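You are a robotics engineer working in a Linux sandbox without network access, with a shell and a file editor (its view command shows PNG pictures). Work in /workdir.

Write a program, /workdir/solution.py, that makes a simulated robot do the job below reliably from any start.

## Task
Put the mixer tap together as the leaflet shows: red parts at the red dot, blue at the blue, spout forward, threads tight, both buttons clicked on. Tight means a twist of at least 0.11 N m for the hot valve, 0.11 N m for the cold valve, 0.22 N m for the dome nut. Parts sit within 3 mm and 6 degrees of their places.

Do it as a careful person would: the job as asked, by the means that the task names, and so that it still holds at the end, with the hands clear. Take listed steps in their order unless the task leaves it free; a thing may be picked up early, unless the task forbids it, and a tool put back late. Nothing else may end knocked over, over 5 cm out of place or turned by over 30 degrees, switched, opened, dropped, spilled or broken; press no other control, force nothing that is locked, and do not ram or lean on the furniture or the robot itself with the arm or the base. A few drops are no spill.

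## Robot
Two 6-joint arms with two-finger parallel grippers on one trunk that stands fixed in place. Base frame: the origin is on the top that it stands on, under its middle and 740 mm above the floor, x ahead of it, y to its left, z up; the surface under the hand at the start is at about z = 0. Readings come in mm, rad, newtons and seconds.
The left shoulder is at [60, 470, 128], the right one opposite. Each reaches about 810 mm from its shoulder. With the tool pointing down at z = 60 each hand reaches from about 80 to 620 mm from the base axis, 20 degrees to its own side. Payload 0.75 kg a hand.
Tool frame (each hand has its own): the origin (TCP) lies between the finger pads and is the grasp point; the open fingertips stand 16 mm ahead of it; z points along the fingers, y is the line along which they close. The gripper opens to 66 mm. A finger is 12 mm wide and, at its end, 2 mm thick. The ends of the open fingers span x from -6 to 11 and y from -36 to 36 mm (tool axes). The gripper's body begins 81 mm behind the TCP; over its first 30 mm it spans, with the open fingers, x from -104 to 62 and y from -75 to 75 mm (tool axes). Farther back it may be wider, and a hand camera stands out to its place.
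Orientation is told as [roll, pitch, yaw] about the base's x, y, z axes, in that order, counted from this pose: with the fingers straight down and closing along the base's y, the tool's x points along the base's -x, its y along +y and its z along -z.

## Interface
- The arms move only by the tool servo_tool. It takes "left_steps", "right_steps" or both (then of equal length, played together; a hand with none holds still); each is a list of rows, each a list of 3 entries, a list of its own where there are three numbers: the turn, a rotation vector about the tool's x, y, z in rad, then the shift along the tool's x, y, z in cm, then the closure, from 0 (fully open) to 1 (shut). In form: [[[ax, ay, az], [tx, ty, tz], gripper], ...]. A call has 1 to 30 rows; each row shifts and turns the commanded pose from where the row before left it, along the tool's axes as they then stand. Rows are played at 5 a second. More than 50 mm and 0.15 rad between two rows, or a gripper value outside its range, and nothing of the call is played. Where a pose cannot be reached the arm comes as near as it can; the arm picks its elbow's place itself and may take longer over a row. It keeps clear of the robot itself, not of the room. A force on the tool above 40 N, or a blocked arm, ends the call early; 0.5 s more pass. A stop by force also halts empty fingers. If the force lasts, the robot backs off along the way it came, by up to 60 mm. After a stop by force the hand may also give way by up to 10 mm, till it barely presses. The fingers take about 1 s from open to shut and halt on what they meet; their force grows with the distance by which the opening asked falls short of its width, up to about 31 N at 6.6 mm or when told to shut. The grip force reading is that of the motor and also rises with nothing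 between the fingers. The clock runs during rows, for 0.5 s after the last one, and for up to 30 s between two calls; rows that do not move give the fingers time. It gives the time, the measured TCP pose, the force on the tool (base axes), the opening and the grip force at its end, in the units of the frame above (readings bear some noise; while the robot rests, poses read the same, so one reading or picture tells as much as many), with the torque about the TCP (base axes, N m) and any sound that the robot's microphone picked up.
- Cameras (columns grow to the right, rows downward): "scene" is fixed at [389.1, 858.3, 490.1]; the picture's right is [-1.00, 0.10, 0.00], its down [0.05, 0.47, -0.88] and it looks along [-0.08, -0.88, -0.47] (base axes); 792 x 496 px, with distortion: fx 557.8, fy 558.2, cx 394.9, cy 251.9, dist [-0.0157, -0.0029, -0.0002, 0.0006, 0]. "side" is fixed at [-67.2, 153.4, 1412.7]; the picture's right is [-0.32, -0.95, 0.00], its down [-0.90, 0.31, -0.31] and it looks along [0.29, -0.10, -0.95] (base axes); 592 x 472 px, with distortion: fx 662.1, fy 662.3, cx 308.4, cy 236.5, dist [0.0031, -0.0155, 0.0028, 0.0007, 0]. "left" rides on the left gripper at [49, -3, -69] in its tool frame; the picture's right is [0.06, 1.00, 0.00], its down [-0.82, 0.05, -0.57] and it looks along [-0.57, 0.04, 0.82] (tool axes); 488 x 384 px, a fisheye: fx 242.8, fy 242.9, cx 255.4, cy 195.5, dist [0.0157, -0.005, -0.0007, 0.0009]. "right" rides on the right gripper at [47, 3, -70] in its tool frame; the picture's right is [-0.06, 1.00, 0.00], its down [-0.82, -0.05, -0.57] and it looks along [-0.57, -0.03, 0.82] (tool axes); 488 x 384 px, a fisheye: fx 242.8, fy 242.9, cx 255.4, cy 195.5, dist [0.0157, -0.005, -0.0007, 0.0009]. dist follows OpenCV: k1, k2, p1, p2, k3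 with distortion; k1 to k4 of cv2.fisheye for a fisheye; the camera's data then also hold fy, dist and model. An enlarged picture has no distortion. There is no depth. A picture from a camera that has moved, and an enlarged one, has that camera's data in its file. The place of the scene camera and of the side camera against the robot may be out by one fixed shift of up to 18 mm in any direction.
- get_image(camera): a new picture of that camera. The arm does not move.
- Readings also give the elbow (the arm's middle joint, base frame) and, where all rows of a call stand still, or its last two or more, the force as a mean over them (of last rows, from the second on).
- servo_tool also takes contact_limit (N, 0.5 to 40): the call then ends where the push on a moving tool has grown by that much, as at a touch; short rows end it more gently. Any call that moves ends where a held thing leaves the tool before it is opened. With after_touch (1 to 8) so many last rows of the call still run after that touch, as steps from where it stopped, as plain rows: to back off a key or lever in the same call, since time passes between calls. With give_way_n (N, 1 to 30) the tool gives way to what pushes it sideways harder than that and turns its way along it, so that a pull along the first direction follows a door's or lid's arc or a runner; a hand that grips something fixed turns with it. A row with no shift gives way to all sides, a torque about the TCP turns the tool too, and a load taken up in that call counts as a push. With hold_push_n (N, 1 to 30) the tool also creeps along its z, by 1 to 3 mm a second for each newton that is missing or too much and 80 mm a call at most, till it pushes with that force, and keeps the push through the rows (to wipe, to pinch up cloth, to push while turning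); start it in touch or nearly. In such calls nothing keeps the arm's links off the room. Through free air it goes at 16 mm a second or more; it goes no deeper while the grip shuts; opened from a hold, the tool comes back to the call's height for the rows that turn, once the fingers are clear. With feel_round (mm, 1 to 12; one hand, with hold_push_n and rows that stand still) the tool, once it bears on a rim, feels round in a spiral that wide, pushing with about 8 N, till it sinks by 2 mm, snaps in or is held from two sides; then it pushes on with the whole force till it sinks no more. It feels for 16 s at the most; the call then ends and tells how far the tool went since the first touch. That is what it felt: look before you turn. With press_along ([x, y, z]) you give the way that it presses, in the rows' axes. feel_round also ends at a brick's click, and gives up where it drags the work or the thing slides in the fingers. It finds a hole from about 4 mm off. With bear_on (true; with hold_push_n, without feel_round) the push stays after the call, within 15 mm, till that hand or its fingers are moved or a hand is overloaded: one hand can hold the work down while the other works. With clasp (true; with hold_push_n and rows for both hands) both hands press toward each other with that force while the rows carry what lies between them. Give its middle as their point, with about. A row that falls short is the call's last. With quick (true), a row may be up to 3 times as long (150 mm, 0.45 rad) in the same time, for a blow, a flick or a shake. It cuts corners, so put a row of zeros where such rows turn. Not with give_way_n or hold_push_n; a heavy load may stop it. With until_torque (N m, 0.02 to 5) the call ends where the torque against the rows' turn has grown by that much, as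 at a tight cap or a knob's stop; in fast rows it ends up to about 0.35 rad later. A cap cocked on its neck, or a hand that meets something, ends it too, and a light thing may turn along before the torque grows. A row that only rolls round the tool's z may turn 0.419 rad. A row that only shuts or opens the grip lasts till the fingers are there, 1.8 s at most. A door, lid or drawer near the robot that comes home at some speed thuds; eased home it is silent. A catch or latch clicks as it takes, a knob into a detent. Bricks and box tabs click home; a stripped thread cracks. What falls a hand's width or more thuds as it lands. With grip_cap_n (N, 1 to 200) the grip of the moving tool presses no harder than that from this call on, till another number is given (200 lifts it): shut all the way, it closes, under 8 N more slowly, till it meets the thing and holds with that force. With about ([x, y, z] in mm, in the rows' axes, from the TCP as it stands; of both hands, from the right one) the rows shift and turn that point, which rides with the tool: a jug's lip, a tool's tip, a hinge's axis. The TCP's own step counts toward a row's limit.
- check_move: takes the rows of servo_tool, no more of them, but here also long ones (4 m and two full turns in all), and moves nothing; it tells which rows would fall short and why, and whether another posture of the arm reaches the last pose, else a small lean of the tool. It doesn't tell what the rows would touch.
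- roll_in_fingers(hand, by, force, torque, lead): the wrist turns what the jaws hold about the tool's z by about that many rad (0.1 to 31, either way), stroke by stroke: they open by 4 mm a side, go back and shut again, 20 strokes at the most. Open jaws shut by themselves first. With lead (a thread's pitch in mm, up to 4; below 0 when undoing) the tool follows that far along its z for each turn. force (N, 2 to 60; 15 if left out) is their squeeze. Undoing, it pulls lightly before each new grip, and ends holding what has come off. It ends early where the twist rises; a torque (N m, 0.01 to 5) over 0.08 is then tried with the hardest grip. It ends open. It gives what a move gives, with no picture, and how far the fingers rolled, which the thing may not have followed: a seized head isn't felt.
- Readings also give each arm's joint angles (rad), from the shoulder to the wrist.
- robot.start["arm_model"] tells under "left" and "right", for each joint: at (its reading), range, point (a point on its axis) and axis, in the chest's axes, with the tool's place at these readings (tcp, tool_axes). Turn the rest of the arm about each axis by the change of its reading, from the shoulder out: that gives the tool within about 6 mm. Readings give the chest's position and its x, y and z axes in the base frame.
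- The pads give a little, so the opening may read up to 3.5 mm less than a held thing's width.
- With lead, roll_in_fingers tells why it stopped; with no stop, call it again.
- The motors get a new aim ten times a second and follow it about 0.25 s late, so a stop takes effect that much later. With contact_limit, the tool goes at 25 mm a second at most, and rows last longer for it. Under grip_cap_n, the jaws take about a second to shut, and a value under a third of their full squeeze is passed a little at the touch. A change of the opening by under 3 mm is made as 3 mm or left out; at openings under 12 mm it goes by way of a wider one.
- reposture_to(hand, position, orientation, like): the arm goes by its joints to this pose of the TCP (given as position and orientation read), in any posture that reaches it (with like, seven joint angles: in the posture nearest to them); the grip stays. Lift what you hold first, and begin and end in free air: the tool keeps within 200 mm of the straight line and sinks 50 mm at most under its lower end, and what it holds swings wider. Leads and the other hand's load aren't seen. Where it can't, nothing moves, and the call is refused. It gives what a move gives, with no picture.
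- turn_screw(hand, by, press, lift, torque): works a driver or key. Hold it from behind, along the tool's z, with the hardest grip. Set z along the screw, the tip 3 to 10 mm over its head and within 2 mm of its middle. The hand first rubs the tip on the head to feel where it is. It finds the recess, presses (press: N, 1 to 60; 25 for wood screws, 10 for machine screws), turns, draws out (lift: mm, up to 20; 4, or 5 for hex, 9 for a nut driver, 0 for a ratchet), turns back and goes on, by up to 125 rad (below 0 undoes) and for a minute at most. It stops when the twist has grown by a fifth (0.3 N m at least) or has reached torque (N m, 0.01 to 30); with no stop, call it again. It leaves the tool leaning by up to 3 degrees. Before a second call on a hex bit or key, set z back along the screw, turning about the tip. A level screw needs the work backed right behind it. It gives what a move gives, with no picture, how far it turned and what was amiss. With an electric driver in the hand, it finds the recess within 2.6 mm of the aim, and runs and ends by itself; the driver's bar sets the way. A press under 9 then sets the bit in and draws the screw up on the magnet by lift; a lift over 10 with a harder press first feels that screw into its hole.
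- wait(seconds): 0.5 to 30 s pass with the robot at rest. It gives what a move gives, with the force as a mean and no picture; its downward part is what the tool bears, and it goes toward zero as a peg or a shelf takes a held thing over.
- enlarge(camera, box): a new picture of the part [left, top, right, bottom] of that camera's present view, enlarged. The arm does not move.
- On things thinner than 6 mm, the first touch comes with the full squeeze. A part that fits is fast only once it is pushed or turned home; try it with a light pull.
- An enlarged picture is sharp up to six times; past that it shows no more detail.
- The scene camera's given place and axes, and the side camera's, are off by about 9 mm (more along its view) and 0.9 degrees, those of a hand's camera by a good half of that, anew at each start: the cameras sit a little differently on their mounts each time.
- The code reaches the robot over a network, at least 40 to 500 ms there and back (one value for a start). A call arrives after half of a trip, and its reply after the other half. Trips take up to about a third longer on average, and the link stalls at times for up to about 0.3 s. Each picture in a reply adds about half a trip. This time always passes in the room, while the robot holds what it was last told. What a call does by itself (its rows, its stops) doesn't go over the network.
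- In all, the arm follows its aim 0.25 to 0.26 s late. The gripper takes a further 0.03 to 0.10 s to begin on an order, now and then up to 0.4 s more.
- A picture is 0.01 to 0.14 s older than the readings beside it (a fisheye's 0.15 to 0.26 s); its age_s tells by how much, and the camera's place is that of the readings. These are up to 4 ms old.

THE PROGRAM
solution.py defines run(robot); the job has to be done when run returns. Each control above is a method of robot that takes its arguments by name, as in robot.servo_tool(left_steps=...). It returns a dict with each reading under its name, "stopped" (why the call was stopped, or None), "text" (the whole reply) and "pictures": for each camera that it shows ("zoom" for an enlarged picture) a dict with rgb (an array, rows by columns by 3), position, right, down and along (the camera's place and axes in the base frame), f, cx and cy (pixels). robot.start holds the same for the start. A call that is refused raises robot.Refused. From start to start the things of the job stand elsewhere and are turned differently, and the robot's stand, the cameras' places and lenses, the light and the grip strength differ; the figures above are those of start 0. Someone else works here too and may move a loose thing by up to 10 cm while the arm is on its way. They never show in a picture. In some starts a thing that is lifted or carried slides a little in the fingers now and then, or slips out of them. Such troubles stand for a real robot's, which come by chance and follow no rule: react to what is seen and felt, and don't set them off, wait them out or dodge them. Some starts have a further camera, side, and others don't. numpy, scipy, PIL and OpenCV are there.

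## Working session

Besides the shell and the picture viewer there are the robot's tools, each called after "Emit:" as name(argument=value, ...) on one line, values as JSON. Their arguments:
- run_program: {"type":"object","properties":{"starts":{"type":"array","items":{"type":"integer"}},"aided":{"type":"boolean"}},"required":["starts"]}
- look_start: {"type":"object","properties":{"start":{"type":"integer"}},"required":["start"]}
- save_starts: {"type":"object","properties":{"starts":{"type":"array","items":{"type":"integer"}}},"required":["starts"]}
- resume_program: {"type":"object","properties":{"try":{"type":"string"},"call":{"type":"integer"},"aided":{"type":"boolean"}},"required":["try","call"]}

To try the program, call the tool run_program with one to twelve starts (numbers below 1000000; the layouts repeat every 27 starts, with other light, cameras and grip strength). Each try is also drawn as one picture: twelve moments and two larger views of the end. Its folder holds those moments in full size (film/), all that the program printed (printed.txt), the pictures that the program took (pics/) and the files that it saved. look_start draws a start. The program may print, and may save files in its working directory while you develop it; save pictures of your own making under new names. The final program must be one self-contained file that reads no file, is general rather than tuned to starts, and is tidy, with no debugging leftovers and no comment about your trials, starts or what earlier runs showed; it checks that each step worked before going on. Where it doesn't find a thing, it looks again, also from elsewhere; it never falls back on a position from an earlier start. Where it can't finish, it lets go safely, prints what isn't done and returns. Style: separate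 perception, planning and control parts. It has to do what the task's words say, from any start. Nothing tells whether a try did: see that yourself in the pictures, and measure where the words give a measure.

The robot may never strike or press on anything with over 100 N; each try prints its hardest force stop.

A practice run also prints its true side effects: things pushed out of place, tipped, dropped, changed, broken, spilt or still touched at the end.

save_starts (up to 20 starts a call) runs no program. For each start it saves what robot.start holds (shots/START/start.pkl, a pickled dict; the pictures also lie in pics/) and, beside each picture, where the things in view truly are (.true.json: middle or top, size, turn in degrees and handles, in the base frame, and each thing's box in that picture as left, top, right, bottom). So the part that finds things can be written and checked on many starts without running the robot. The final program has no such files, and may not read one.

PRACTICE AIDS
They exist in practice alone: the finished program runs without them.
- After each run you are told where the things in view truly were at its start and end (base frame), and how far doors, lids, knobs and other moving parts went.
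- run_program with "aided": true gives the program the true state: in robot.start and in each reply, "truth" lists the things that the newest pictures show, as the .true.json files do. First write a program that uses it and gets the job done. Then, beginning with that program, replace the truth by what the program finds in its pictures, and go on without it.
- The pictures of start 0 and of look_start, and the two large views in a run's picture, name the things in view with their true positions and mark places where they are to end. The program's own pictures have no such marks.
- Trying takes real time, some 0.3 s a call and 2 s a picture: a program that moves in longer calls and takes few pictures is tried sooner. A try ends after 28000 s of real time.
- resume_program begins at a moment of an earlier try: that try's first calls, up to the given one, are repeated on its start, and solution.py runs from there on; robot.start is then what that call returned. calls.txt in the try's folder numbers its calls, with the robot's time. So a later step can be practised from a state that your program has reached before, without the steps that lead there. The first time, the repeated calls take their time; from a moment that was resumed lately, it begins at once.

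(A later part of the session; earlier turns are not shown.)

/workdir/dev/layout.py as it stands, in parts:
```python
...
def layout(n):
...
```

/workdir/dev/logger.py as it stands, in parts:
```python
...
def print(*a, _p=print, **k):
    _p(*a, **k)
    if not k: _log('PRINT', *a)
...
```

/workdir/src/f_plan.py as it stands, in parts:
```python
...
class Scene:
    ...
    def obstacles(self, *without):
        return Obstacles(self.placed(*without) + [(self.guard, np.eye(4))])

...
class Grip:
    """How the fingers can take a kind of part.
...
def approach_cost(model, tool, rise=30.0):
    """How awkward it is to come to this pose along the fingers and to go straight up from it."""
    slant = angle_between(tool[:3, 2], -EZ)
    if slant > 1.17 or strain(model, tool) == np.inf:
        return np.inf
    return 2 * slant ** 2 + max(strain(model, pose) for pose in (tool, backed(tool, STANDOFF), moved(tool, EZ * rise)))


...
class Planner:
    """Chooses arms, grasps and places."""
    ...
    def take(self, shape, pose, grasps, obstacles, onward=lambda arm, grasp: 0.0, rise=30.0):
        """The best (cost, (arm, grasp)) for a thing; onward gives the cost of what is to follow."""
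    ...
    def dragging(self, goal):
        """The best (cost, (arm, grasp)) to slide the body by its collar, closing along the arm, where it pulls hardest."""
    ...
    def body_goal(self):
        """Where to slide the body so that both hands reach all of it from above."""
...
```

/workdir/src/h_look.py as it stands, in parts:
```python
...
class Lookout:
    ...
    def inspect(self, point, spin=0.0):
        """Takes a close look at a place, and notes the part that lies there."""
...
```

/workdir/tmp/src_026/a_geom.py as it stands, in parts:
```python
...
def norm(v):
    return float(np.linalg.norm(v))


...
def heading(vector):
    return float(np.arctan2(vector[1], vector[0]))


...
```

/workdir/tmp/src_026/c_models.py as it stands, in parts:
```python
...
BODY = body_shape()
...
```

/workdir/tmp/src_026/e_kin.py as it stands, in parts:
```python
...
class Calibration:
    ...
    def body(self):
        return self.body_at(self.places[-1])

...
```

View /workdir/runs/029_start65/fits/0073_tap.jpg

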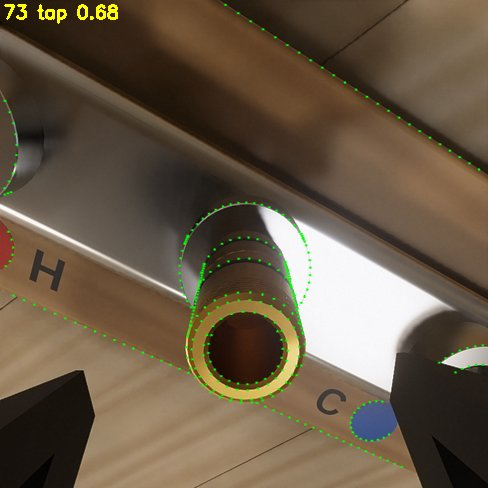

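```bash
cd /workdir; ls runs/029_start65/pics | head -12; cat dev/logger.py; cat dev/ed.py; cat dev/mont.py
```

```text
000_left.json
000_left.png
000_right.json
000_right.png
000_scene.json
000_scene.png
000_side.json
000_side.png
001_left.json
001_left.png
005_left.json
005_left.png


# ---------------------------------------------------------------- development logging
import os, time, pickle, traceback, copy
np.set_printoptions(precision=1, suppress=True, linewidth=200)
class _Rec:
    def __init__(s, robot):
        s._r, s.start, s.Refused, s.n, s.t, s.t0, s.calls = robot, robot.start, robot.Refused, 0, 0, time.time(), []
    def __getattr__(s, k):
        f = getattr(s._r, k)
        def call(**kw):
            try: r = f(**kw)
            except s.Refused as e:
                _log('REFUSED', k, e); raise
            s.n += 1; s.t = r.get('time_s', s.t)
            if k == 'servo_tool': s.calls.append((s.n, kw, {a: b for a, b in r.items() if a not in ('pictures', 'truth', 'text')}))
            if r.get('heard'): _log('HEARD', r['heard'])
            if r.get('stopped'): _log('STOPPED', r['stopped'][:100])
            for p in r.get('pictures', {}).values(): p['n'] = s.n
            return r
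        return call
_R = None; _F = None; _FITS = []
def _log(*a):
    with open('log.txt', 'a') as f: print(f'[{_R.n} {_R.t:.0f}s]', *a, file=f)
def print(*a, _p=print, **k):
    _p(*a, **k)
    if not k: _log('PRINT', *a)
def _d6(a, b): return difference(a, b) * [1, 1, 1, 57.3, 57.3, 57.3]
def _shot(pic, shape, fit, name, screens=()):
    im = np.ascontiguousarray(pic.rgb[:, :, ::-1]); c = Contour(pic, shape, fit.pose, screens)
    for u in c.pixels: cv2.circle(im, (int(u[0] * 16), int(u[1] * 16)), 9, (0, 255, 0), -1, cv2.LINE_AA, 4)
    cv2.putText(im, f'{pic.n} {name} {fit.score:.2f}', (3, 18), 0, 0.6, (0, 255, 255), 2)
    os.makedirs('fits', exist_ok=True); cv2.imwrite(f'fits/{pic.n:04d}_{name.replace(" ", "_")}.jpg', im, [1, 85])
def _bare(p):
    q = dict(p.__dict__); q['rgb'] = None; q['_tones'] = {}; q['_directions'] = {}; q['screen'] = q['screen'] and q['screen'].__dict__; return q
def _wrap(owner, name):
    def deco(f):
        old = getattr(owner, name) if owner else globals()[name]
        new = lambda *a, **k: f(old, *a, **k)
        setattr(owner, name, new) if owner else globals().__setitem__(name, new)
    return deco
@_wrap(Picture, '__init__')
def _(old, s, data, *a): old(s, data, *a); s.n = data.get('n', 0)
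@_wrap(None, 'refind_part')
def _(old, pic, kind, poses, prior, reach, screens=(), *a, **k):
    f = old(pic, kind, poses, prior, reach, screens, *a, **k); _shot(pic, kind.shape, f, kind.name, screens)
    _FITS.append(('refind', _bare(pic), kind.name, poses, prior, reach, [x.__dict__ for x in screens], f.pose))
    _log('   fit', kind.name, f'{f.score:.2f} {f.support:.0f}', _d6(poses[0], f.pose)); return f
@_wrap(None, 'slide_part')
def _(old, pic, kind, poses, screens):
    f = old(pic, kind, poses, screens); _shot(pic, kind.shape, f, 'slide ' + kind.name, screens)
    _FITS.append(('slide', _bare(pic), kind.name, poses, [x.__dict__ for x in screens], f.pose))
    _log('   slide', kind.name, f'{f.score:.2f} {f.support:.0f}', _d6(poses[0], f.pose)); return f
@_wrap(Arm, 'sweep')
def _(old, a, path): old(a, path); _log('   sweep', a.hand[0], len(path), 'off', _d6(a.model.tool(path[-1]), a.pose), 'mrad', ((a.joints - path[-1]) * 1000).round())
@_wrap(Arm, 'lean')
def _(old, a, j, rows):
    r = old(a, j, rows)
    if rows == 5: _log('  drag', a.pose[:3, 3], _state(a))
    return r
_SEEN = []
@_wrap(None, 'find_part')
def _(old, pic, kind, colour, point, *a):
    f = old(pic, kind, colour, point, *a); _SEEN.append((f, kind, pic, colour, point)); return f
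@_wrap(Lookout, 'inspect')
def _(old, s, point, *a):
    _SEEN.clear(); p = old(s, point, *a); _SEEN.sort(key=lambda x: -x[0].merit)
    _log('inspect', point, '->', p and (p.name, p.pose[:3, 3], round(tilt_of(p.pose) * 57)), [f'{x[1].name} {x[0].score:.2f} {x[0].support:.0f}' for x in _SEEN[:3]])
    x = next((x for x in _SEEN if p and x[1] is p.kind), _SEEN and _SEEN[0])
    if x: _shot(x[2], x[1].shape, x[0], ('' if p else 'NO ') + x[1].name); _FITS.append(('find', _bare(x[2]), x[1].name, x[3], x[4], x[0].pose))
    return p
@_wrap(None, 'fit_tap')
def _(old, whole, close, tap, body, screens=()):
    f = old(whole, close, tap, body, screens); _shot(close, tap, f, 'tap', screens)
    _FITS.append(('tap', _bare(whole), _bare(close), tap.__dict__, body, [x.__dict__ for x in screens], f.pose))
    _log('   tap', f'{f.score:.2f} {f.support:.0f}', _d6(body, f.pose), 'at', f.pose[:3, 3]); return f
def _state(a):
    s = f"{a.hand[0]} w{a.opening} F{a.reply[a.hand + '_force']}"
    if a.part:
        L = _F.scene.lie(a.part, a.load); s += f' lie {L[:3, 3]} tilt {tilt_of(L) * 57:.1f} yaw {heading(L[:3, 0]) * 57:.0f}'
    return s
for _n in ('in_hand',):
    @_wrap(Lookout, _n)
    def _(old, s, arm, *a): old(s, arm, *a); _log('  in hand', _state(arm))
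@_wrap(Lookout, 'on_tap')
def _(old, s, p, *a, **k):
    old(s, p, *a, **k); L = None if p.pose is None else s.scene.lie(p, p.pose)
    _log('  on tap', p.name, L is not None and f'{L[:3, 3]} tilt {tilt_of(L) * 57:.1f} yaw {heading(L[:3, 0]) * 57:.0f}')
@_wrap(Lookout, 'spout_heading')
def _(old, s, p): r = old(s, p); _log('  spout heading', round(r * 57.3, 1)); return r
@_wrap(Arm, 'push')
def _(old, a, force, *x, **k):
    r = old(a, force, *x, **k)
    if norm(force): _log('  push', norm(force), _state(a))
    return r
@_wrap(Arm, 'trim')
def _(old, a, point, goal, *x): old(a, point, goal, *x); _log('  trim', (goal - apply(a.pose, point))[:2], _state(a))
@_wrap(Arm, 'grip')
def _(old, a, w): old(a, w); _log('  grip', round(w), _state(a))
@_wrap(Arm, 'roll')
def _(old, a, angle, *x, **k):
    r = old(a, angle, *x, **k)
    if k or abs(angle) < 0.1: _log(f"  roll {angle:.2f} wrist {a.wrist:.2f} twist {a.twist:.2f} z {a.pose[2, 3]:.1f} w {a.opening}")
    return r
@_wrap(Fitter, 'close_on')
def _(old, s, arm, tool, grip): old(s, arm, tool, grip); _log('  closed off by', _d6(tool, arm.pose))
@_wrap(Fitter, 'pick')
def _(old, s, arm, p, g):
    _log(' pick', p.name, arm.hand, 'at', p.pose[:3, 3], 'tilt', round(tilt_of(p.pose) * 57), 'hold', g.hold, 'lean', round(g.lean * 57.3), 'open', g.opening); old(s, arm, p, g)
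for _n in ('draw_in', 'install', 'set_down', 'screw', 'aim_spout', 'recover', 'offer', 'click'):
    @_wrap(Fitter, _n)
    def _(old, s, *a, n=_n):
        _log('=====' if n == 'install' else '==', n, *[getattr(x, 'name', '') for x in a], f'real {time.time() - _R.t0:.0f}'); return old(s, *a)
@_wrap(Lookout, 'find_body')
def _(old, s, p): old(s, p); _log('  body found', s.scene.body[:2, 3], round(heading(s.scene.body[:3, 0]) * 57.3))
@_wrap(Lookout, 'locate')
def _(old, s, p): _log('== locate', p.name, p.last); return old(s, p)
def run(robot):
    global _R, _F
    _R = _Rec(robot); _F = Fitter(_R)
    try:
        #HOOK
        _F.run()
    except Exception: print(traceback.format_exc()[-900:])
    pickle.dump(dict(fits=_FITS, calls=_R.calls, errors=[a.model.errors for a in _F.crew.arms], body=_F.scene.body), open('log.pkl', 'wb'))
    print(f'calls {_R.n} real {time.time() - _R.t0:.0f} s')
def sub(f,a,b):
    s=open(f).read(); assert s.count(a)==1,(f,a,s.count(a)); open(f,'w').write(s.replace(a,b))
def span(f,a,b,new):
    s=open(f).read(); assert s.count(a)==1,(f,a,s.count(a)); i=s.index(a); j=s.index(b,i+1); open(f,'w').write(s[:i]+new+s[j:])
A,B,C,D,E,F,G,H,J=['/workdir/src/'+n+'.py' for n in 'a_geom b_pic c_models d_find e_kin f_plan g_arm h_look i_job'.split()]
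import sys,cv2,numpy as np
def mont(files,out,cols,scale=1.0,labels=True):
    ims=[]
    for f in files:
        im=cv2.imread(f) if isinstance(f,str) else f
        if im is None: continue
        im=cv2.resize(im,None,fx=scale,fy=scale,interpolation=cv2.INTER_AREA if scale<1 else cv2.INTER_CUBIC)
        if labels and isinstance(f,str): cv2.putText(im,f[-28:],(3,12),0,0.4,(0,255,255),1)
        ims.append(im)
    h=max(i.shape[0] for i in ims); w=max(i.shape[1] for i in ims)
    rows=(len(ims)+cols-1)//cols
    M=np.zeros((rows*h,cols*w,3),np.uint8)
    for k,im in enumerate(ims):
        r,c=divmod(k,cols); M[r*h:r*h+im.shape[0],c*w:c*w+im.shape[1]]=im
    cv2.imwrite(out,M)
if __name__=='__main__':
    mont(sys.argv[4:],sys.argv[1],int(sys.argv[2]),float(sys.argv[3]))
```

```bash
cd /workdir; cat > tmp/p4.py <<'E'
import sys; sys.path.insert(0,'/workdir/dev')
from layout import *
import core
RAIL=Grip(52,[(52,4)],35,(0,180))
for n in range(27):
    sc,arms=layout(n); P=Planner(sc,arms); g=P.body_goal()
    loose=[(p,p.pose) for p in sc.parts]
    for p,_ in loose: p.pose=None
    g2=P.body_goal()
    for p,q in loose: p.pose=q
    def onward(arm,grasp): return approach_cost(arm.model,g@grasp.pose,85)
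    c,o=P.take(BODY,sc.body,RAIL.from_above,sc.obstacles(BODY),onward,85)
    c2,o2=P.dragging(g)
    print(n,sc.body[:2,3].round(),round(heading(sc.body[:3,0])*57.3),'->',g[:2,3].round(),g2[:2,3].round(),[round(norm((g[:3,3]-a.model.shoulder)[:2])) for a in arms],'rail',round(c,1),o and (o[0].hand,round(o[1].lean*57.3),o[1].opening),'collar',round(c2,1),o2 and (o2[0].hand,round(o2[1].lean*57.3)),flush=True)
E
python tmp/p4.py
```

```text
0 [351. -45.] 176 -> [220. -20.] [220. -20.] [515, 478] rail 0.4 ('right', 0, 68) collar 1.6 ('right', 0)
1 [ 397. -119.] 9 -> [230.  10.] [230.  10.] [490, 509] rail 0.2 ('right', 0, 68) collar 1.3 ('right', 0)
2 [274.  25.] -137 -> [230.  10.] [230.  10.] [490, 509] rail 0.4 ('right', 0, 68) collar 1.4 ('left', 0)
3 [368. -19.] -45 -> [250.   0.] [250.   0.] [507, 507] rail 0.9 ('left', -10, 68) collar 2.3 ('right', 10)
4 [371.   7.] -175 -> [220.  20.] [220.  20.] [478, 515] rail 1.2 ('left', -10, 68) collar 3.4 ('left', 20)
5 [316. -67.] 0 -> [220. -20.] [220. -20.] [515, 478] rail 0.4 ('right', 0, 68) collar 1.2 ('right', 0)
6 [361.  76.] -88 -> [260.   0.] [240.   0.] [511, 511] rail 0.1 ('left', 0, 68) collar 1.0 ('left', 0)
7 [430.  64.] -95 -> [210.  30.] [210.  30.] [465, 522] rail 0.5 ('left', -10, 68) collar 2.5 ('left', 20)
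8 [397.  85.] 54 -> [200.  20.] [200.  20.] [471, 510] rail 0.4 ('left', 0, 68) collar 1.5 ('left', 0)
9 [359. -39.] 177 -> [220. -20.] [220. -20.] [515, 478] rail 0.4 ('right', 0, 68) collar 1.4 ('right', 0)
10 [351.  -3.] 173 -> [230. -10.] [230. -10.] [509, 490] rail 0.8 ('left', -10, 68) collar 2.8 ('right', 20)
11 [323. -25.] -149 -> [250.   0.] [250.   0.] [507, 507] rail 0.1 ('right', 0, 68) collar 1.1 ('right', 0)
12 [424. -34.] -112 -> [210. -40.] [210. -10.] [532, 455] rail 0.4 ('right', -10, 68) collar 4.0 ('right', 35)
13 [333.   0.] 28 -> [240. -10.] [250.   0.] [513, 494] rail 0.5 ('right', -10, 68) collar 2.2 ('left', 0)
14 [254.  26.] 57 -> [200.  20.] [200.  20.] [471, 510] rail 0.0 ('right', 0, 68) collar 1.2 ('right', 0)
15 [299. -29.] 35 -> [250.   0.] [250.   0.] [507, 507] rail 0.1 ('right', 0, 68) collar 0.8 ('right', 0)
16 [316.  -2.] 165 -> [230. -10.] [230. -10.] [509, 490] rail 0.4 ('left', 0, 68) collar 1.8 ('right', 0)
17 [339.  -8.] 6 -> [230.  20.] [230.  20.] [481, 519] rail 0.7 ('right', 0, 68) collar 1.7 ('right', 10)
18 [379.  88.] -121 -> [270.  30.] [210.  10.] [488, 542] rail 0.4 ('left', 0, 68) collar 1.2 ('left', 0)
19 [331.  43.] -165 -> [230.  10.] [230.  10.] [490, 509] rail 0.6 ('left', 0, 68) collar 1.2 ('left', 0)
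20 [311.   5.] 179 -> [220. -20.] [220. -20.] [515, 478] rail 0.4 ('left', 0, 68) collar 1.5 ('left', 0)
21 [338.  56.] 22 -> [240.   0.] [240.   0.] [503, 503] rail 0.7 ('left', 0, 68) collar 1.4 ('left', 0)
22 [341. -45.] 120 -> [250.   0.] [250.   0.] [507, 507] rail 0.3 ('right', 0, 68) collar 1.0 ('right', 0)
23 [418. -43.] -102 -> [240.   0.] [250.   0.] [503, 503] rail 0.4 ('right', -10, 68) collar 3.0 ('right', 20)
24 [358. -53.] 11 -> [230.  10.] [230.  10.] [490, 509] rail 0.2 ('right', 0, 68) collar 1.5 ('right', 0)
25 [422.  -8.] -114 -> [230. -30.] [210. -10.] [528, 472] rail 1.0 ('right', -20, 68) collar 5.9 ('right', 35)
26 [315. -72.] 19 -> [240.  10.] [240.  10.] [494, 513] rail 0.2 ('right', 0, 68) collar 0.8 ('right', 0)
```

```bash
cd /workdir; cat src/d_find.py; grep -c "inspect.*None" runs/029_*/log.txt; sed -n 10,88p runs/029_start63/log.txt | grep -v sweep | cut -c1-150
```

```text
# ======================================================================================
# Perception: finding things in a picture
# ======================================================================================

COLOURS = {"red": (0, 0.25), "green": (1, 0.08), "blue": (2, 0.135)}  # channel, and its least lead over the others


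def colour_mask(picture, colour):
    channel, lead = COLOURS[colour]
    rgb = cv2.GaussianBlur(picture.rgb.astype(np.float32), (0, 0), 0.8)
    return rgb[..., channel] - np.delete(rgb, channel, 2).max(2) > lead * (rgb.sum(2) + DARK)


def colour_share(picture, colour, points):
    """The share of these points that show the colour."""
    pixels = picture.pixels(points)
    pixels = pixels[picture.contains(pixels)].round().astype(int)
    return float(colour_mask(picture, colour)[pixels[:, 1], pixels[:, 0]].mean()) if len(pixels) else 0.0


def blobs(mask, least):
    """The pixels of each patch in a mask, the largest first."""
    count, labels, stats, _ = cv2.connectedComponentsWithStats(mask.astype(np.uint8))
    order = [k for k in np.argsort(-stats[:, cv2.CC_STAT_AREA]) if k and stats[k, cv2.CC_STAT_AREA] >= least]
    return [np.argwhere(labels == k)[:, ::-1].astype(float) for k in order[:12]]


def shortlist(picture, guesses, reach, count, shrink, screens=()):
    """Swings each guess, a shape and a pose, about the camera by up to reach pixels till it meets most edges.

    Gives the best ones as (index of the guess, pose)."""
    maps, reach, eye = picture.directions(shrink), int(reach / shrink) + 1, shift(*picture.pose[:3, 3])
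    found = []
    for index, (shape, pose) in enumerate(guesses):
        contour = Contour(picture, shape, pose, screens, 300)
        if len(contour.points) < 10:
            continue
        scores = slide(maps, (contour.pixels + 0.5) / shrink - 0.5, contour.normals, contour.weights, reach)
        middle = contour.pixels.mean(0)
        found += [(value, index, middle, (place - reach) * shrink) for value, place in peaks(scores, 2, 2)]
    best = []
    for _, index, middle, offset in sorted(found, key=lambda entry: -entry[0])[:count]:
        before, after = picture.rays([middle, middle + offset])
        best.append((index, eye @ turn(np.cross(before, after)) @ inverse(eye) @ guesses[index][1]))
    return best


def best_fit(picture, shape, poses, prior, reach, count=3, sigmas=(4, 2, 1), screens=(), shrink=2):
    """The best fit of a shape near any of these poses."""
    starts = [pose for _, pose in shortlist(picture, [(shape, pose) for pose in poses], reach, count, shrink, screens)]
    fits = [fit_shape([picture], shape, pose, prior, sigmas, screens) for pose in (poses[0], *starts)]
    return max(fits, key=lambda fit: fit.merit)


def spun(pose, count, centre=(0, 0, 0)):
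    """The pose turned in equal steps about the upright line through a point."""
    return [shift(*centre) @ turn(EZ * 2 * np.pi * k / count) @ inverse(shift(*centre)) @ pose for k in range(count)]


def find_body(picture, shape=BODY):
    """Looks for the tap body round each red or blue spot that could be one of its dots."""
    poses = []
    for colour, x in (("red", -PORT_X), ("blue", PORT_X)):
        for pixels in blobs(colour_mask(picture, colour), 12):
            spot = picture.on_plane(pixels, DOT_Z)
            if norm(spot.std(0)) < 18 and norm(spot.mean(0)) < 900:
                poses += spun(shift(*(spot.mean(0) - [x, DOT_Y, DOT_Z])), 36, spot.mean(0))
    starts = shortlist(picture, [(shape, pose) for pose in poses], 6, 8, 2)
    fits = [fit_shape([picture], shape, pose, firmness(40, 10), (6, 4, 2, 1)) for _, pose in starts]
    return max(fits, key=lambda fit: fit.merit, default=Fit(np.eye(4)))


def painted(picture, kind, colour, pose):
    """Whether a part at this pose shows the colour that it should have."""
    points = apply(pose, kind.cloud * [0.7, 0.7, 0.9] + kind.centre * 0.1)
    points = points[~picture.screen.hides(points, picture.pose[:3, 3])]
    return colour is None or colour_share(picture, colour, points) > kind.paint


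def fit_part(picture, kind, starts, prior, screens=()):
    """The best fit from these starts, tried again from close by in case it has caught on a highlight or a shadow."""
    centre, axes = apply(starts[0], kind.centre), picture.pose[:3, :3]
    sigmas = np.maximum(np.array([2, 1, 0.5, 0.3]) * picture.scale(centre), 1)
    fit, anchor = max(((fit_shape([picture], kind.shape, pose, prior, sigmas, screens), pose) for pose in starts),
                      key=lambda pair: pair[0].merit)
    for step in np.vstack([np.eye(6), -np.eye(6)]) * [1.5, 1.5, 3, 0.15, 0.15, 0.05]:
        centre = apply(fit.pose, kind.centre)
        pose = frame(rot(axes @ step[3:]), centre + axes @ step[:3]) @ shift(*-centre) @ fit.pose
        fit = max(fit, fit_shape([picture], kind.shape, pose, prior, sigmas[1:], screens, anchor), key=lambda f: f.merit)
    return fit


def find_part(picture, kind, colour, point, reach, settle, screens=()):
    """The best fit of such a part lying within reach mm of the point; settle lets a pose down on the ground."""
    scale, eye = picture.scale(point), picture.pose[:3, 3]

    def behind(pose, mark, aim):
        for _ in range(2):
            here = apply(pose, mark)
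            pose = settle(kind, moved(pose, eye + (aim - eye) * (here[2] - eye[2]) / (aim[2] - eye[2]) - here))
        return pose

    if colour and colour_mask(picture, colour).sum() < 40 * scale ** 2:
        return Fit(np.eye(4))
    poses = [behind(rest, mark, point) for rest in kind.rests for mark in kind.marks]
    found = shortlist(picture, [(kind.shape, pose) for pose in poses], reach * scale, 8, max(2, round(scale)), screens)
    starts = [behind(poses[index], kind.centre, apply(swung, kind.centre)) for index, swung in found]
    starts = [pose for pose in starts if painted(picture, kind, colour, pose)]
    return fit_part(picture, kind, starts, firmness((10, 10, 2), (6, 6, 15)), screens) if starts else Fit(np.eye(4))


def refind_part(picture, kind, poses, prior, reach, screens=()):
    """The best fit of a part within reach mm of any of these poses."""
    scale = picture.scale(apply(poses[0], kind.centre))
    found = shortlist(picture, [(kind.shape, pose) for pose in poses], reach * scale, 5, max(2, round(scale * 0.7)), screens)
    starts = [moved(poses[index], apply(swung, kind.centre) - apply(poses[index], kind.centre)) for index, swung in found]
    return fit_part(picture, kind, [poses[0], *starts], prior, screens)


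def slide_part(picture, kind, poses, screens):
    """The best fit of a part that can only slide along and turn about the upright axis of these poses."""
    sigmas = np.maximum(np.array([1, 0.5, 0.3]) * picture.scale(poses[0][:3, 3]), 1)
    prior = firmness((0.15, 0.15, 3), (1, 1, 10))
    return max((fit_shape([picture], kind.shape, pose, prior, sigmas, screens) for pose in poses), key=lambda fit: fit.merit)


def fit_tap(whole, close, tap, body, screens=()):
    """The body's pose from a whole picture and an enlarged one, taken from the same place."""
    prior = firmness(3, 0.7)
    fit = fit_shape([whole], tap, body, prior, (4, 2, 1), screens)
    if fit.score < 0.62:
        poses = [flat(body) @ turn(EZ * by) for by in np.radians([0, -4, 4, -8, 8, -13, 13, -18, 18])]
        wide = best_fit(whole, tap, poses, firmness((15, 15, 2), (0.7, 0.7, 6)), 45, 6, screens=screens)
        if wide.merit > 1.05 * fit.merit:
            fit, body = wide, wide.pose
    return fit_shape([whole, close], tap, fit.pose, prior, (3, 1.5, 1), screens, body)


def fit_fingers(picture, opening, tool):
    """Where the hand's own fingers lie in its picture."""
    screen, picture.screen = picture.screen, None
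    sight = unit(picture.pose[:3, 3] - tool[:3, 3])
    fits = [fit_shape([picture], fingers_shape(opening), moved(tool, far * sight + aside * tool[:3, 1]),
                      firmness(8, 1), (10, 6, 3, 1.5, 1), anchor=tool) for far in (-8, 8) for aside in (-3, 3)]
    picture.screen = screen
    return max(fits, key=lambda fit: fit.score)


def find_board(pictures, side):
    """Looks for this side's mat round the middle of the largest blue-grey patch."""
    patches = []
    for picture in pictures:
        red, green, blue = cv2.split(cv2.GaussianBlur(picture.rgb.astype(np.float32), (0, 0), 1.5))
        mask = (blue - red > 0.03 * (red + green + blue)) & (green > red) & (green > 0.2 * np.median(green))
        for pixels in blobs(mask, 2000):
            points = picture.on_plane(pixels[::7], BOARD_Z)
            if norm(points.mean(0)) < 700 and points[:, 1].mean() * side > 0:
                patches.append((len(pixels), picture, points))
    if not patches:
        return Fit(np.eye(4))
    _, picture, points = max(patches, key=lambda patch: patch[0])
    (x, y), _, angle = cv2.minAreaRect(points[:, :2].astype(np.float32))
    poses = spun(frame(about_z(np.radians(angle)), (x, y, 0)), 4, (x, y, 0))
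    prior = firmness((20, 20, 4), (0.7, 0.7, 10))
    fits = [best_fit(picture, BOARDS[side], [pose], prior, 20, 2, (6, 3, 1.5, 1)) for pose in poses]
    return max(fits, key=lambda fit: fit.merit)


def find_leaflet(pictures):
    """The leaflet leans back from its lower edge: the near side of a white patch that rises across the table."""
    edges = []
    for picture in pictures:
        rgb = cv2.GaussianBlur(picture.rgb.astype(np.float32), (0, 0), 1.0)
        white = (rgb.min(2) > 0.75 * np.percentile(rgb.min(2), 90)) & (np.abs(rgb[..., 0] - rgb[..., 2]) < 0.075 * rgb.sum(2))
        for pixels in blobs(cv2.morphologyEx(white.astype(np.uint8), cv2.MORPH_CLOSE, np.ones((3, 3), np.uint8)), 600):
            points = picture.on_plane(pixels, 0.0)
            near, far = np.percentile(points[:, 0], [2, 90])
            if 420 < near < 660 and far > near + 100:
                edges.append(points[points[:, 0] < near + 12])
    if not edges:
        return Fit(np.eye(4))
    points = np.vstack(edges)
    points = points[np.abs(points[:, 0] - np.median(points[:, 0])) < 25]
    left, right = np.percentile(points[:, 1], [99.5, 0.5])
    poses = [shift(np.median(points[:, 0]) - 5, y) for y in (left - LEAFLET_WIDTH / 2, right + LEAFLET_WIDTH / 2)]
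    fits = [fit_shape(pictures, LEAFLET, pose, firmness((15, 25, 1), (0.2, 0.2, 3)), (10, 6, 3, 2)) for pose in poses]
    return max(fits, key=lambda fit: fit.score)


class Foreground:
    """What a picture from above shows on the wood and the mats beside the things that are known."""

    STEP = 2

    def __init__(self, picture, mats, known):
        self.picture = picture
        tones = picture.tones(0.7)[::self.STEP, ::self.STEP]
        self.pixels = np.indices(tones.shape[:2])[::-1].transpose(1, 2, 0) * self.STEP
        self.points = picture.on_plane(self.pixels, BOARD_Z + 0.5)
        x, y = self.points[..., 0], self.points[..., 1]
        self.open = ((np.linalg.norm((self.pixels - picture.centre) / picture.focal, axis=2) < 0.95)
                     & (x > -20) & (x < 680) & (np.abs(y) < 640))
        for shape, pose in [(picture.screen, np.eye(4)), *known]:
            self.cover(shape, pose)
        inside = np.full(x.shape, -1e3)
        for pose in mats:
            inside = np.maximum(inside, (BOARD_HALF - np.abs(apply(inverse(pose), self.points)[..., :2])).min(2))
        wood, mat = self._unlike(tones, inside < -3, 0.5), self._unlike(tones, inside > 3, 0.0)
        self.strength = np.where(inside < -8, wood, np.where(inside > 8, mat, np.minimum(wood, mat) - 0.4)).clip(0)

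    def _unlike(self, tones, region, darkest):
        """From 0 to 1, how unlike each pixel is to the surface that fills the region."""
        region = region & self.open
        if region.sum() < 50:
            return np.ones(region.shape, np.float32)
        light = tones[..., 0] + DARK
        values = np.dstack([tones[..., 1:] / light[..., None], np.log(light)])
        usual = np.median(values[region], axis=0)
        weights = (region & (np.linalg.norm(values[..., :2] - usual[:2], axis=2) < 0.2)).astype(np.float32)
        local = cv2.GaussianBlur((values - usual) * weights[..., None], (0, 0), 7)
        off = values - usual - local / (cv2.GaussianBlur(weights, (0, 0), 7)[..., None] + 0.02)
        unlike = np.maximum((np.linalg.norm(off[..., :2], axis=2) - 0.14) / 0.14, (off[..., 2] - 0.22) / 0.15)
        return np.maximum(unlike, (darkest - np.exp(off[..., 2])) / 0.12).clip(0, 1)

    def cover(self, shape, pose):
        back = inverse(pose)
        hidden = np.zeros(self.open.shape, np.uint8)
        hidden[self.open] = shape.hides(apply(back, self.points[self.open]), apply(back, self.picture.pose[:3, 3]))
        self.open &= cv2.dilate(hidden, np.ones((5, 5), np.uint8)) == 0

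    def strike(self, point, radius):
        eye = self.picture.pose[:3, 3]
        self.open &= np.linalg.norm(np.cross(unit(self.points - eye), point - eye), axis=2) > radius

    def spots(self):
        """The places that stand out, as (strength, point), the plainest first."""
        salience = cv2.GaussianBlur((self.strength * self.open).astype(np.float32), (0, 0), 2.5)
        return [(value, self.picture.on_plane(place * self.STEP, 20.0))
                for value, place in peaks(salience, 30, 4) if value > 0.13]
runs/029_start55/log.txt:19
runs/029_start61/log.txt:0
runs/029_start62/log.txt:0
runs/029_start63/log.txt:132
runs/029_start65/log.txt:0
runs/029_start66/log.txt:0
[41 87s] inspect [ 423.3 -338.    20. ] -> ('cold valve', array([ 447.4, -389. ,   18.3]), 90) ['valve 0.77 231', 'spout 0.43 141', 'shroud 0.39 103']
[44 92s] inspect [ 471.7 -352.6   20. ] -> ('lower glide ring', array([ 484.4, -360.3,   15.8]), 0) ['ring 0.81 307', 'spout 0.44 133', 'shroud 0.39 1
[47 96s] inspect [ 435.8 -404.7   20. ] -> ('spout', array([ 422. , -406.5,    4.8]), 11) ['spout 0.79 212', 'nut 0.66 213', 'shroud 0.46 136']
[49 101s] inspect [ 276.4 -431.8   20. ] -> None ['nut 0.37 89', 'shroud 0.39 81', 'handle 0.13 44']
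[51 105s] inspect [ 209.5 -381.8   20. ] -> ('hot handle', array([ 206. , -376.6,   -0.5]), 3) ['handle 0.62 206', 'shroud 0.24 72', 'nut 0.24 55']
[53 108s] inspect [ 252.9 -430.    20. ] -> None ['nut 0.39 105', 'shroud 0.36 77', 'ring 0.19 69']
[55 111s] inspect [ 305.7 -431.4   20. ] -> None ['shroud 0.44 126', 'nut 0.37 87', 'handle 0.11 36']
[57 115s] inspect [ 376.1 -223.9   20. ] -> ('hot shroud', array([ 373.8, -211.9,    7.8]), 0) ['shroud 0.75 250', 'nut 0.39 123', 'ring 0.26 95']
[59 121s] inspect [ 582.2 -213.2   20. ] -> None ['shroud 0.38 110', 'nut 0.37 86', 'ring 0.19 73']
[61 125s] inspect [ 581.7 -182.5   20. ] -> None ['nut 0.45 101', 'shroud 0.35 109', 'handle 0.21 63']
[63 128s] inspect [ 582.8 -154.9   20. ] -> None ['shroud 0.35 111', 'nut 0.34 114', 'handle 0.32 89']
[65 132s] inspect [ 585.2 -122.8   20. ] -> None ['nut 0.47 134', 'shroud 0.47 130', 'handle 0.24 78']
[67 134s] inspect [ 615.7 -157.4   20. ] -> None ['shroud 0.34 109', 'nut 0.29 100', 'handle 0.25 77']
[69 139s] inspect [ 648.8 -194.    20. ] -> None ['shroud 0.46 103', 'nut 0.38 86', 'ring 0.28 78']
[71 142s] inspect [ 662.7 -173.9   20. ] -> None ['nut 0.46 131', 'ring 0.31 84', 'shroud 0.28 89']
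[73 145s] inspect [ 629.6 -219.5   20. ] -> None ['shroud 0.44 97', 'nut 0.21 69', 'handle 0.17 54']
[75 147s] inspect [ 610.3 -208.    20. ] -> None ['shroud 0.27 84', 'ring 0.25 76', 'handle 0.24 77']
[77 150s] inspect [637.3 -93.6  20. ] -> None ['shroud 0.48 124', 'nut 0.45 128', 'ring 0.29 84']
[79 154s] inspect [572.4 -53.   20. ] -> None ['handle 0.26 74', 'shroud 0.23 63', 'nut 0.22 61']
[81 157s] inspect [576.4 -21.8  20. ] -> None ['nut 0.46 135', 'shroud 0.45 127', 'ring 0.23 78']
[83 160s] inspect [564.5 -89.1  20. ] -> None ['nut 0.42 127', 'shroud 0.35 83', 'handle 0.25 76']
[85 162s] inspect [ 658.7 -132.5   20. ] -> None ['ring 0.32 88', 'shroud 0.28 88', 'nut 0.24 81']
[87 166s] inspect [ 561.1 -199.7   20. ] -> None ['shroud 0.50 125', 'nut 0.44 105', 'ring 0.20 74']
[89 168s] inspect [ 620.6 -184.8   20. ] -> None ['shroud 0.45 91', 'nut 0.29 94', 'handle 0.23 72']
[92 181s] inspect [601.8 123.2  20. ] -> None ['shroud 0.50 108', 'nut 0.26 79', 'ring 0.24 75']
[94 184s] inspect [618.  156.3  20. ] -> None ['nut 0.36 92', 'shroud 0.31 64', 'handle 0.16 50']
[96 187s] inspect [575.  175.2  20. ] -> None ['shroud 0.37 77', 'nut 0.29 92', 'ring 0.14 49']
[98 191s] inspect [454.4 262.5  20. ] -> ('check valve', array([445.1, 261.3,   7.9]), 1) ['check valve 0.70 117', 'handle 0.17 54', 'shroud 0.17 48']
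[100 194s] inspect [482.9 321.3  20. ] -> ('upper glide ring', array([481.8, 334.3,  15.7]), 1) ['ring 0.80 305', 'shroud 0.44 126', 'nut 0.33 98']
[102 197s] inspect [418.  343.6  20. ] -> ('cold shroud', array([410.6, 340.6,   8. ]), 0) ['shroud 0.74 243', 'nut 0.40 127', 'ring 0.24 88']
[102 197s] == draw_in real 244
[106 207s]    tap 0.73 587 [-0.9  2.3  1.3 -0.2 -0.   0.3] at [359.2 -35.3   1.3]
[107 209s]   trim [-0.7  0.3] r w58.1 F[1.0, 1.5, 2.7]
[109 212s]   grip 0 r w41.4 F[-6.1, -8.9, 0.1]
```

```bash
cd /workdir; sed -n 1,10p runs/029_start63/log.txt | cut -c1-120 | head -3; ls runs/029_start63/pics/*.png | sed -n 5,26p | xargs -n1 basename | tr '\n' ' '; ls runs/029_start55/pics/*.png | sed -n 5,26p | xargs -n1 basename | tr '\n' ' '; cat dev/core.py
```

```text
[1 0s]   body found [338.9 -37.7] 175
[2 4s]    sweep r 18 off [-0.2  0.2 -0.1 -0.2  0.2  0.2] mrad [ 4.  2. -1. -3.  3. -0.]
[3 7s]    sweep l 10 off [ 0.5 -0.3 -0.7 -0.1 -0.1 -0.2] mrad [-1. -0.  3.  1. -5. -5.]
001_left.png 005_left.png 007_left.png 010_left.png 013_left.png 016_left.png 021_right.png 024_right.png 026_right.png 029_right.png 032_right.png 036_left.png 039_left.png 041_left.png 045_right.png 048_right.png 050_right.png 053_zoom.png 054_right.png 056_zoom.png 057_right.png 060_zoom.png 001_left.png 002_right.png 006_left.png 009_left.png 011_left.png 014_left.png 017_left.png 022_right.png 025_right.png 028_right.png 031_right.png 034_right.png 038_left.png 041_left.png 043_left.png 047_right.png 050_right.png 052_right.png 055_zoom.png 056_right.png 058_zoom.png 060_right.png """development loader: runs the source parts in one namespace"""
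import glob,pickle,sys,os
os.environ.setdefault('OPENBLAS_NUM_THREADS','1')
for _f in sorted(glob.glob(os.environ.get('SRC','/workdir/src')+'/*.py')): exec(compile(open(_f).read(),_f,'exec'),globals())
from mont import mont
np.set_printoptions(precision=2,suppress=True,linewidth=170)
def draw(pic,items,scale=1,im=None,text=None,crop=None):
    if im is None: im=cv2.resize(pic.rgb[:,:,::-1],None,fx=scale,fy=scale,interpolation=cv2.INTER_CUBIC)
    for k,(shape,pose) in enumerate(items):
        c=Contour(pic,shape,pose)
        for u in (c.pixels+0.5)*scale-0.5: cv2.circle(im,(int(round(u[0]*16)),int(round(u[1]*16))),10,[(0,255,0),(255,0,255),(0,255,255),(255,255,0)][k%4],-1,cv2.LINE_AA,4)
    if text: cv2.putText(im,text,(3,15),0,0.5,(0,255,255),1)
    return im
def loadlog(run): return pickle.load(open(f'/workdir/runs/{run}/log.pkl','rb'))
def calibrate_dims(build,dims,groups,free,sigmas=(3,2,1.5,1,1),prior=None,screens=()):
    """groups: list of [pictures, pose]; joint least squares over dims and poses"""
    prior=firmness(30,10) if prior is None else prior
    for sigma in sigmas:
        S=build(dims); P=[build({**dims,k:dims[k]+1e-3}) for k in free]
        H=np.eye(len(free))*0.3; g=np.zeros(len(free)); sc=[]; keep=[]
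        for G in groups:
            f=fit_shape(G[0],S,G[1],prior,(sigma,)); G[1]=f.pose; sc.append(f.score)
            A=prior.copy(); B=np.zeros((6,len(free))); a=np.zeros(6)
            for pic in G[0]:
                c=Contour(pic,S,G[1])
                if len(c.points)<6: continue
                c.search(2.5*sigma+1,0.7); gone,Jp=c.misfit(G[1]); e,w=c.match(gone,sigma); w=w*c.weights/(2*sigma)**2
                eye=inverse(inverse(pic.pose)@G[1])[:3,3]; base=S.outline(eye)[0]
                D=[]
                for p in P:
                    o=p.outline(eye)[0]
                    D.append((((o-base)[c.index]*1e3@G[1][:3,:3].T)*Jp[:,:3]).sum(1) if o.shape==base.shape else np.zeros(len(e)))
                D=np.array(D).T
                A+=(Jp.T*w)@Jp; B+=(Jp.T*w)@D; a+=(Jp.T*w)@e; H+=(D.T*w)@D; g+=(D.T*w)@e
            Ai=np.linalg.inv(A); H-=B.T@Ai@B; g-=B.T@Ai@a; keep.append((Ai,B,a))
        d=np.linalg.solve(H,g)
        for k,x in zip(free,d): dims[k]+=x
        for G,(Ai,B,a) in zip(groups,keep): G[1]=nudged(G[1],Ai@(a-B@d))
    print('score',np.round(sc,2)); print({k:f'{dims[k]:.2f}±{s:.2f}' for k,s in zip(free,np.sqrt(np.diag(np.linalg.inv(H))))})
    return dims
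```

```bash
cd /workdir; sed -n 1,60p src/b_pic.py; python dev/mont.py tmp/m.jpg 6 0.55 runs/029_start63/pics/{036_left,039_left,041_left,045_right,048_right,050_right}.png runs/029_start55/pics/{038_left,041_left,043_left,047_right,050_right,052_right}.png; cat runs/029_start63/pics/041_left.json
```

```text
# ======================================================================================
# Perception: pictures and edge fitting
# ======================================================================================

DARK = 14  # added to the brightness that a contrast is measured against, so grain in the shade counts little
TONES = np.array([[0.33, 0.34, 0.33], [0.9, 0.0, -0.9], [-0.6, 1.2, -0.6]], np.float32)


class Picture:
    """One picture, with the best known pose of its camera in the room."""

    def __init__(self, data, pose=None):
        self.rgb = np.ascontiguousarray(data["rgb"])
        self.height, self.width = self.rgb.shape[:2]
        self.focal = np.array([data["f"], data.get("fy", data["f"])])
        self.centre = np.array([data["cx"], data["cy"]])
        self.fisheye = data["dist"] if data.get("model") == "fisheye" else None
        axes = np.column_stack([data["right"], data["down"], data["along"]])
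        self.told = frame(Rotation.from_matrix(axes).as_matrix(), data["position"])
        self.pose = self.told if pose is None else pose
        self.screen = None
        self._tones, self._directions = {}, {}

    def project(self, points):
        """Pixels of points given in the camera's frame."""
        if self.fisheye is None:
            return points[..., :2] / np.maximum(points[..., 2:], 1e-3) * self.focal + self.centre
        radius = np.linalg.norm(points[..., :2], axis=-1, keepdims=True) + 1e-9
        return points[..., :2] / radius * self._bend(np.arctan2(radius, points[..., 2:])) * self.focal + self.centre

    def _bend(self, angle):
        k, square = self.fisheye, angle * angle
        return angle * (1 + square * (k[0] + square * (k[1] + square * (k[2] + square * k[3]))))

    def pixels(self, points):
        return self.project(apply(inverse(self.pose), points))

    def rays(self, pixels):
        """Directions in the room of these pixels."""
        plane = (np.asarray(pixels, float) - self.centre) / self.focal
        if self.fisheye is None:
            rays = np.concatenate([plane, np.ones_like(plane[..., :1])], -1)
        else:
            angle = bent = np.linalg.norm(plane, axis=-1, keepdims=True) + 1e-9
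            for _ in range(4):
                angle = angle + bent - self._bend(angle)
            rays = np.concatenate([plane / bent * np.sin(angle), np.cos(angle)], -1)
        return unit(rays) @ self.pose[:3, :3].T

    def on_plane(self, pixels, z):
        rays = self.rays(pixels)
        return self.pose[:3, 3] + rays * ((z - self.pose[2, 3]) / np.minimum(rays[..., 2:], -1e-3))

    def contains(self, pixels, margin=3):
        return ((pixels >= margin) & (pixels < [self.width - margin, self.height - margin])).all(-1)

    def tones(self, blur):
        """Brightness and two colour differences."""
        if blur not in self._tones:
            self._tones[blur] = cv2.transform(cv2.GaussianBlur(self.rgb.astype(np.float32), (0, 0), blur), TONES)
{"position": [430.0, 328.8, 371.6], "right": [-0.0079, 0.9987, -0.0505], "down": [0.8503, 0.0332, 0.5253], "along": [0.5262, -0.0388, -0.8495], "f": 242.8, "cx": 255.4, "cy": 195.5, "fy": 242.9, "dist": [0.0157, -0.005, -0.0007, 0.0009], "model": "fisheye", "age_s": 0.217}
```

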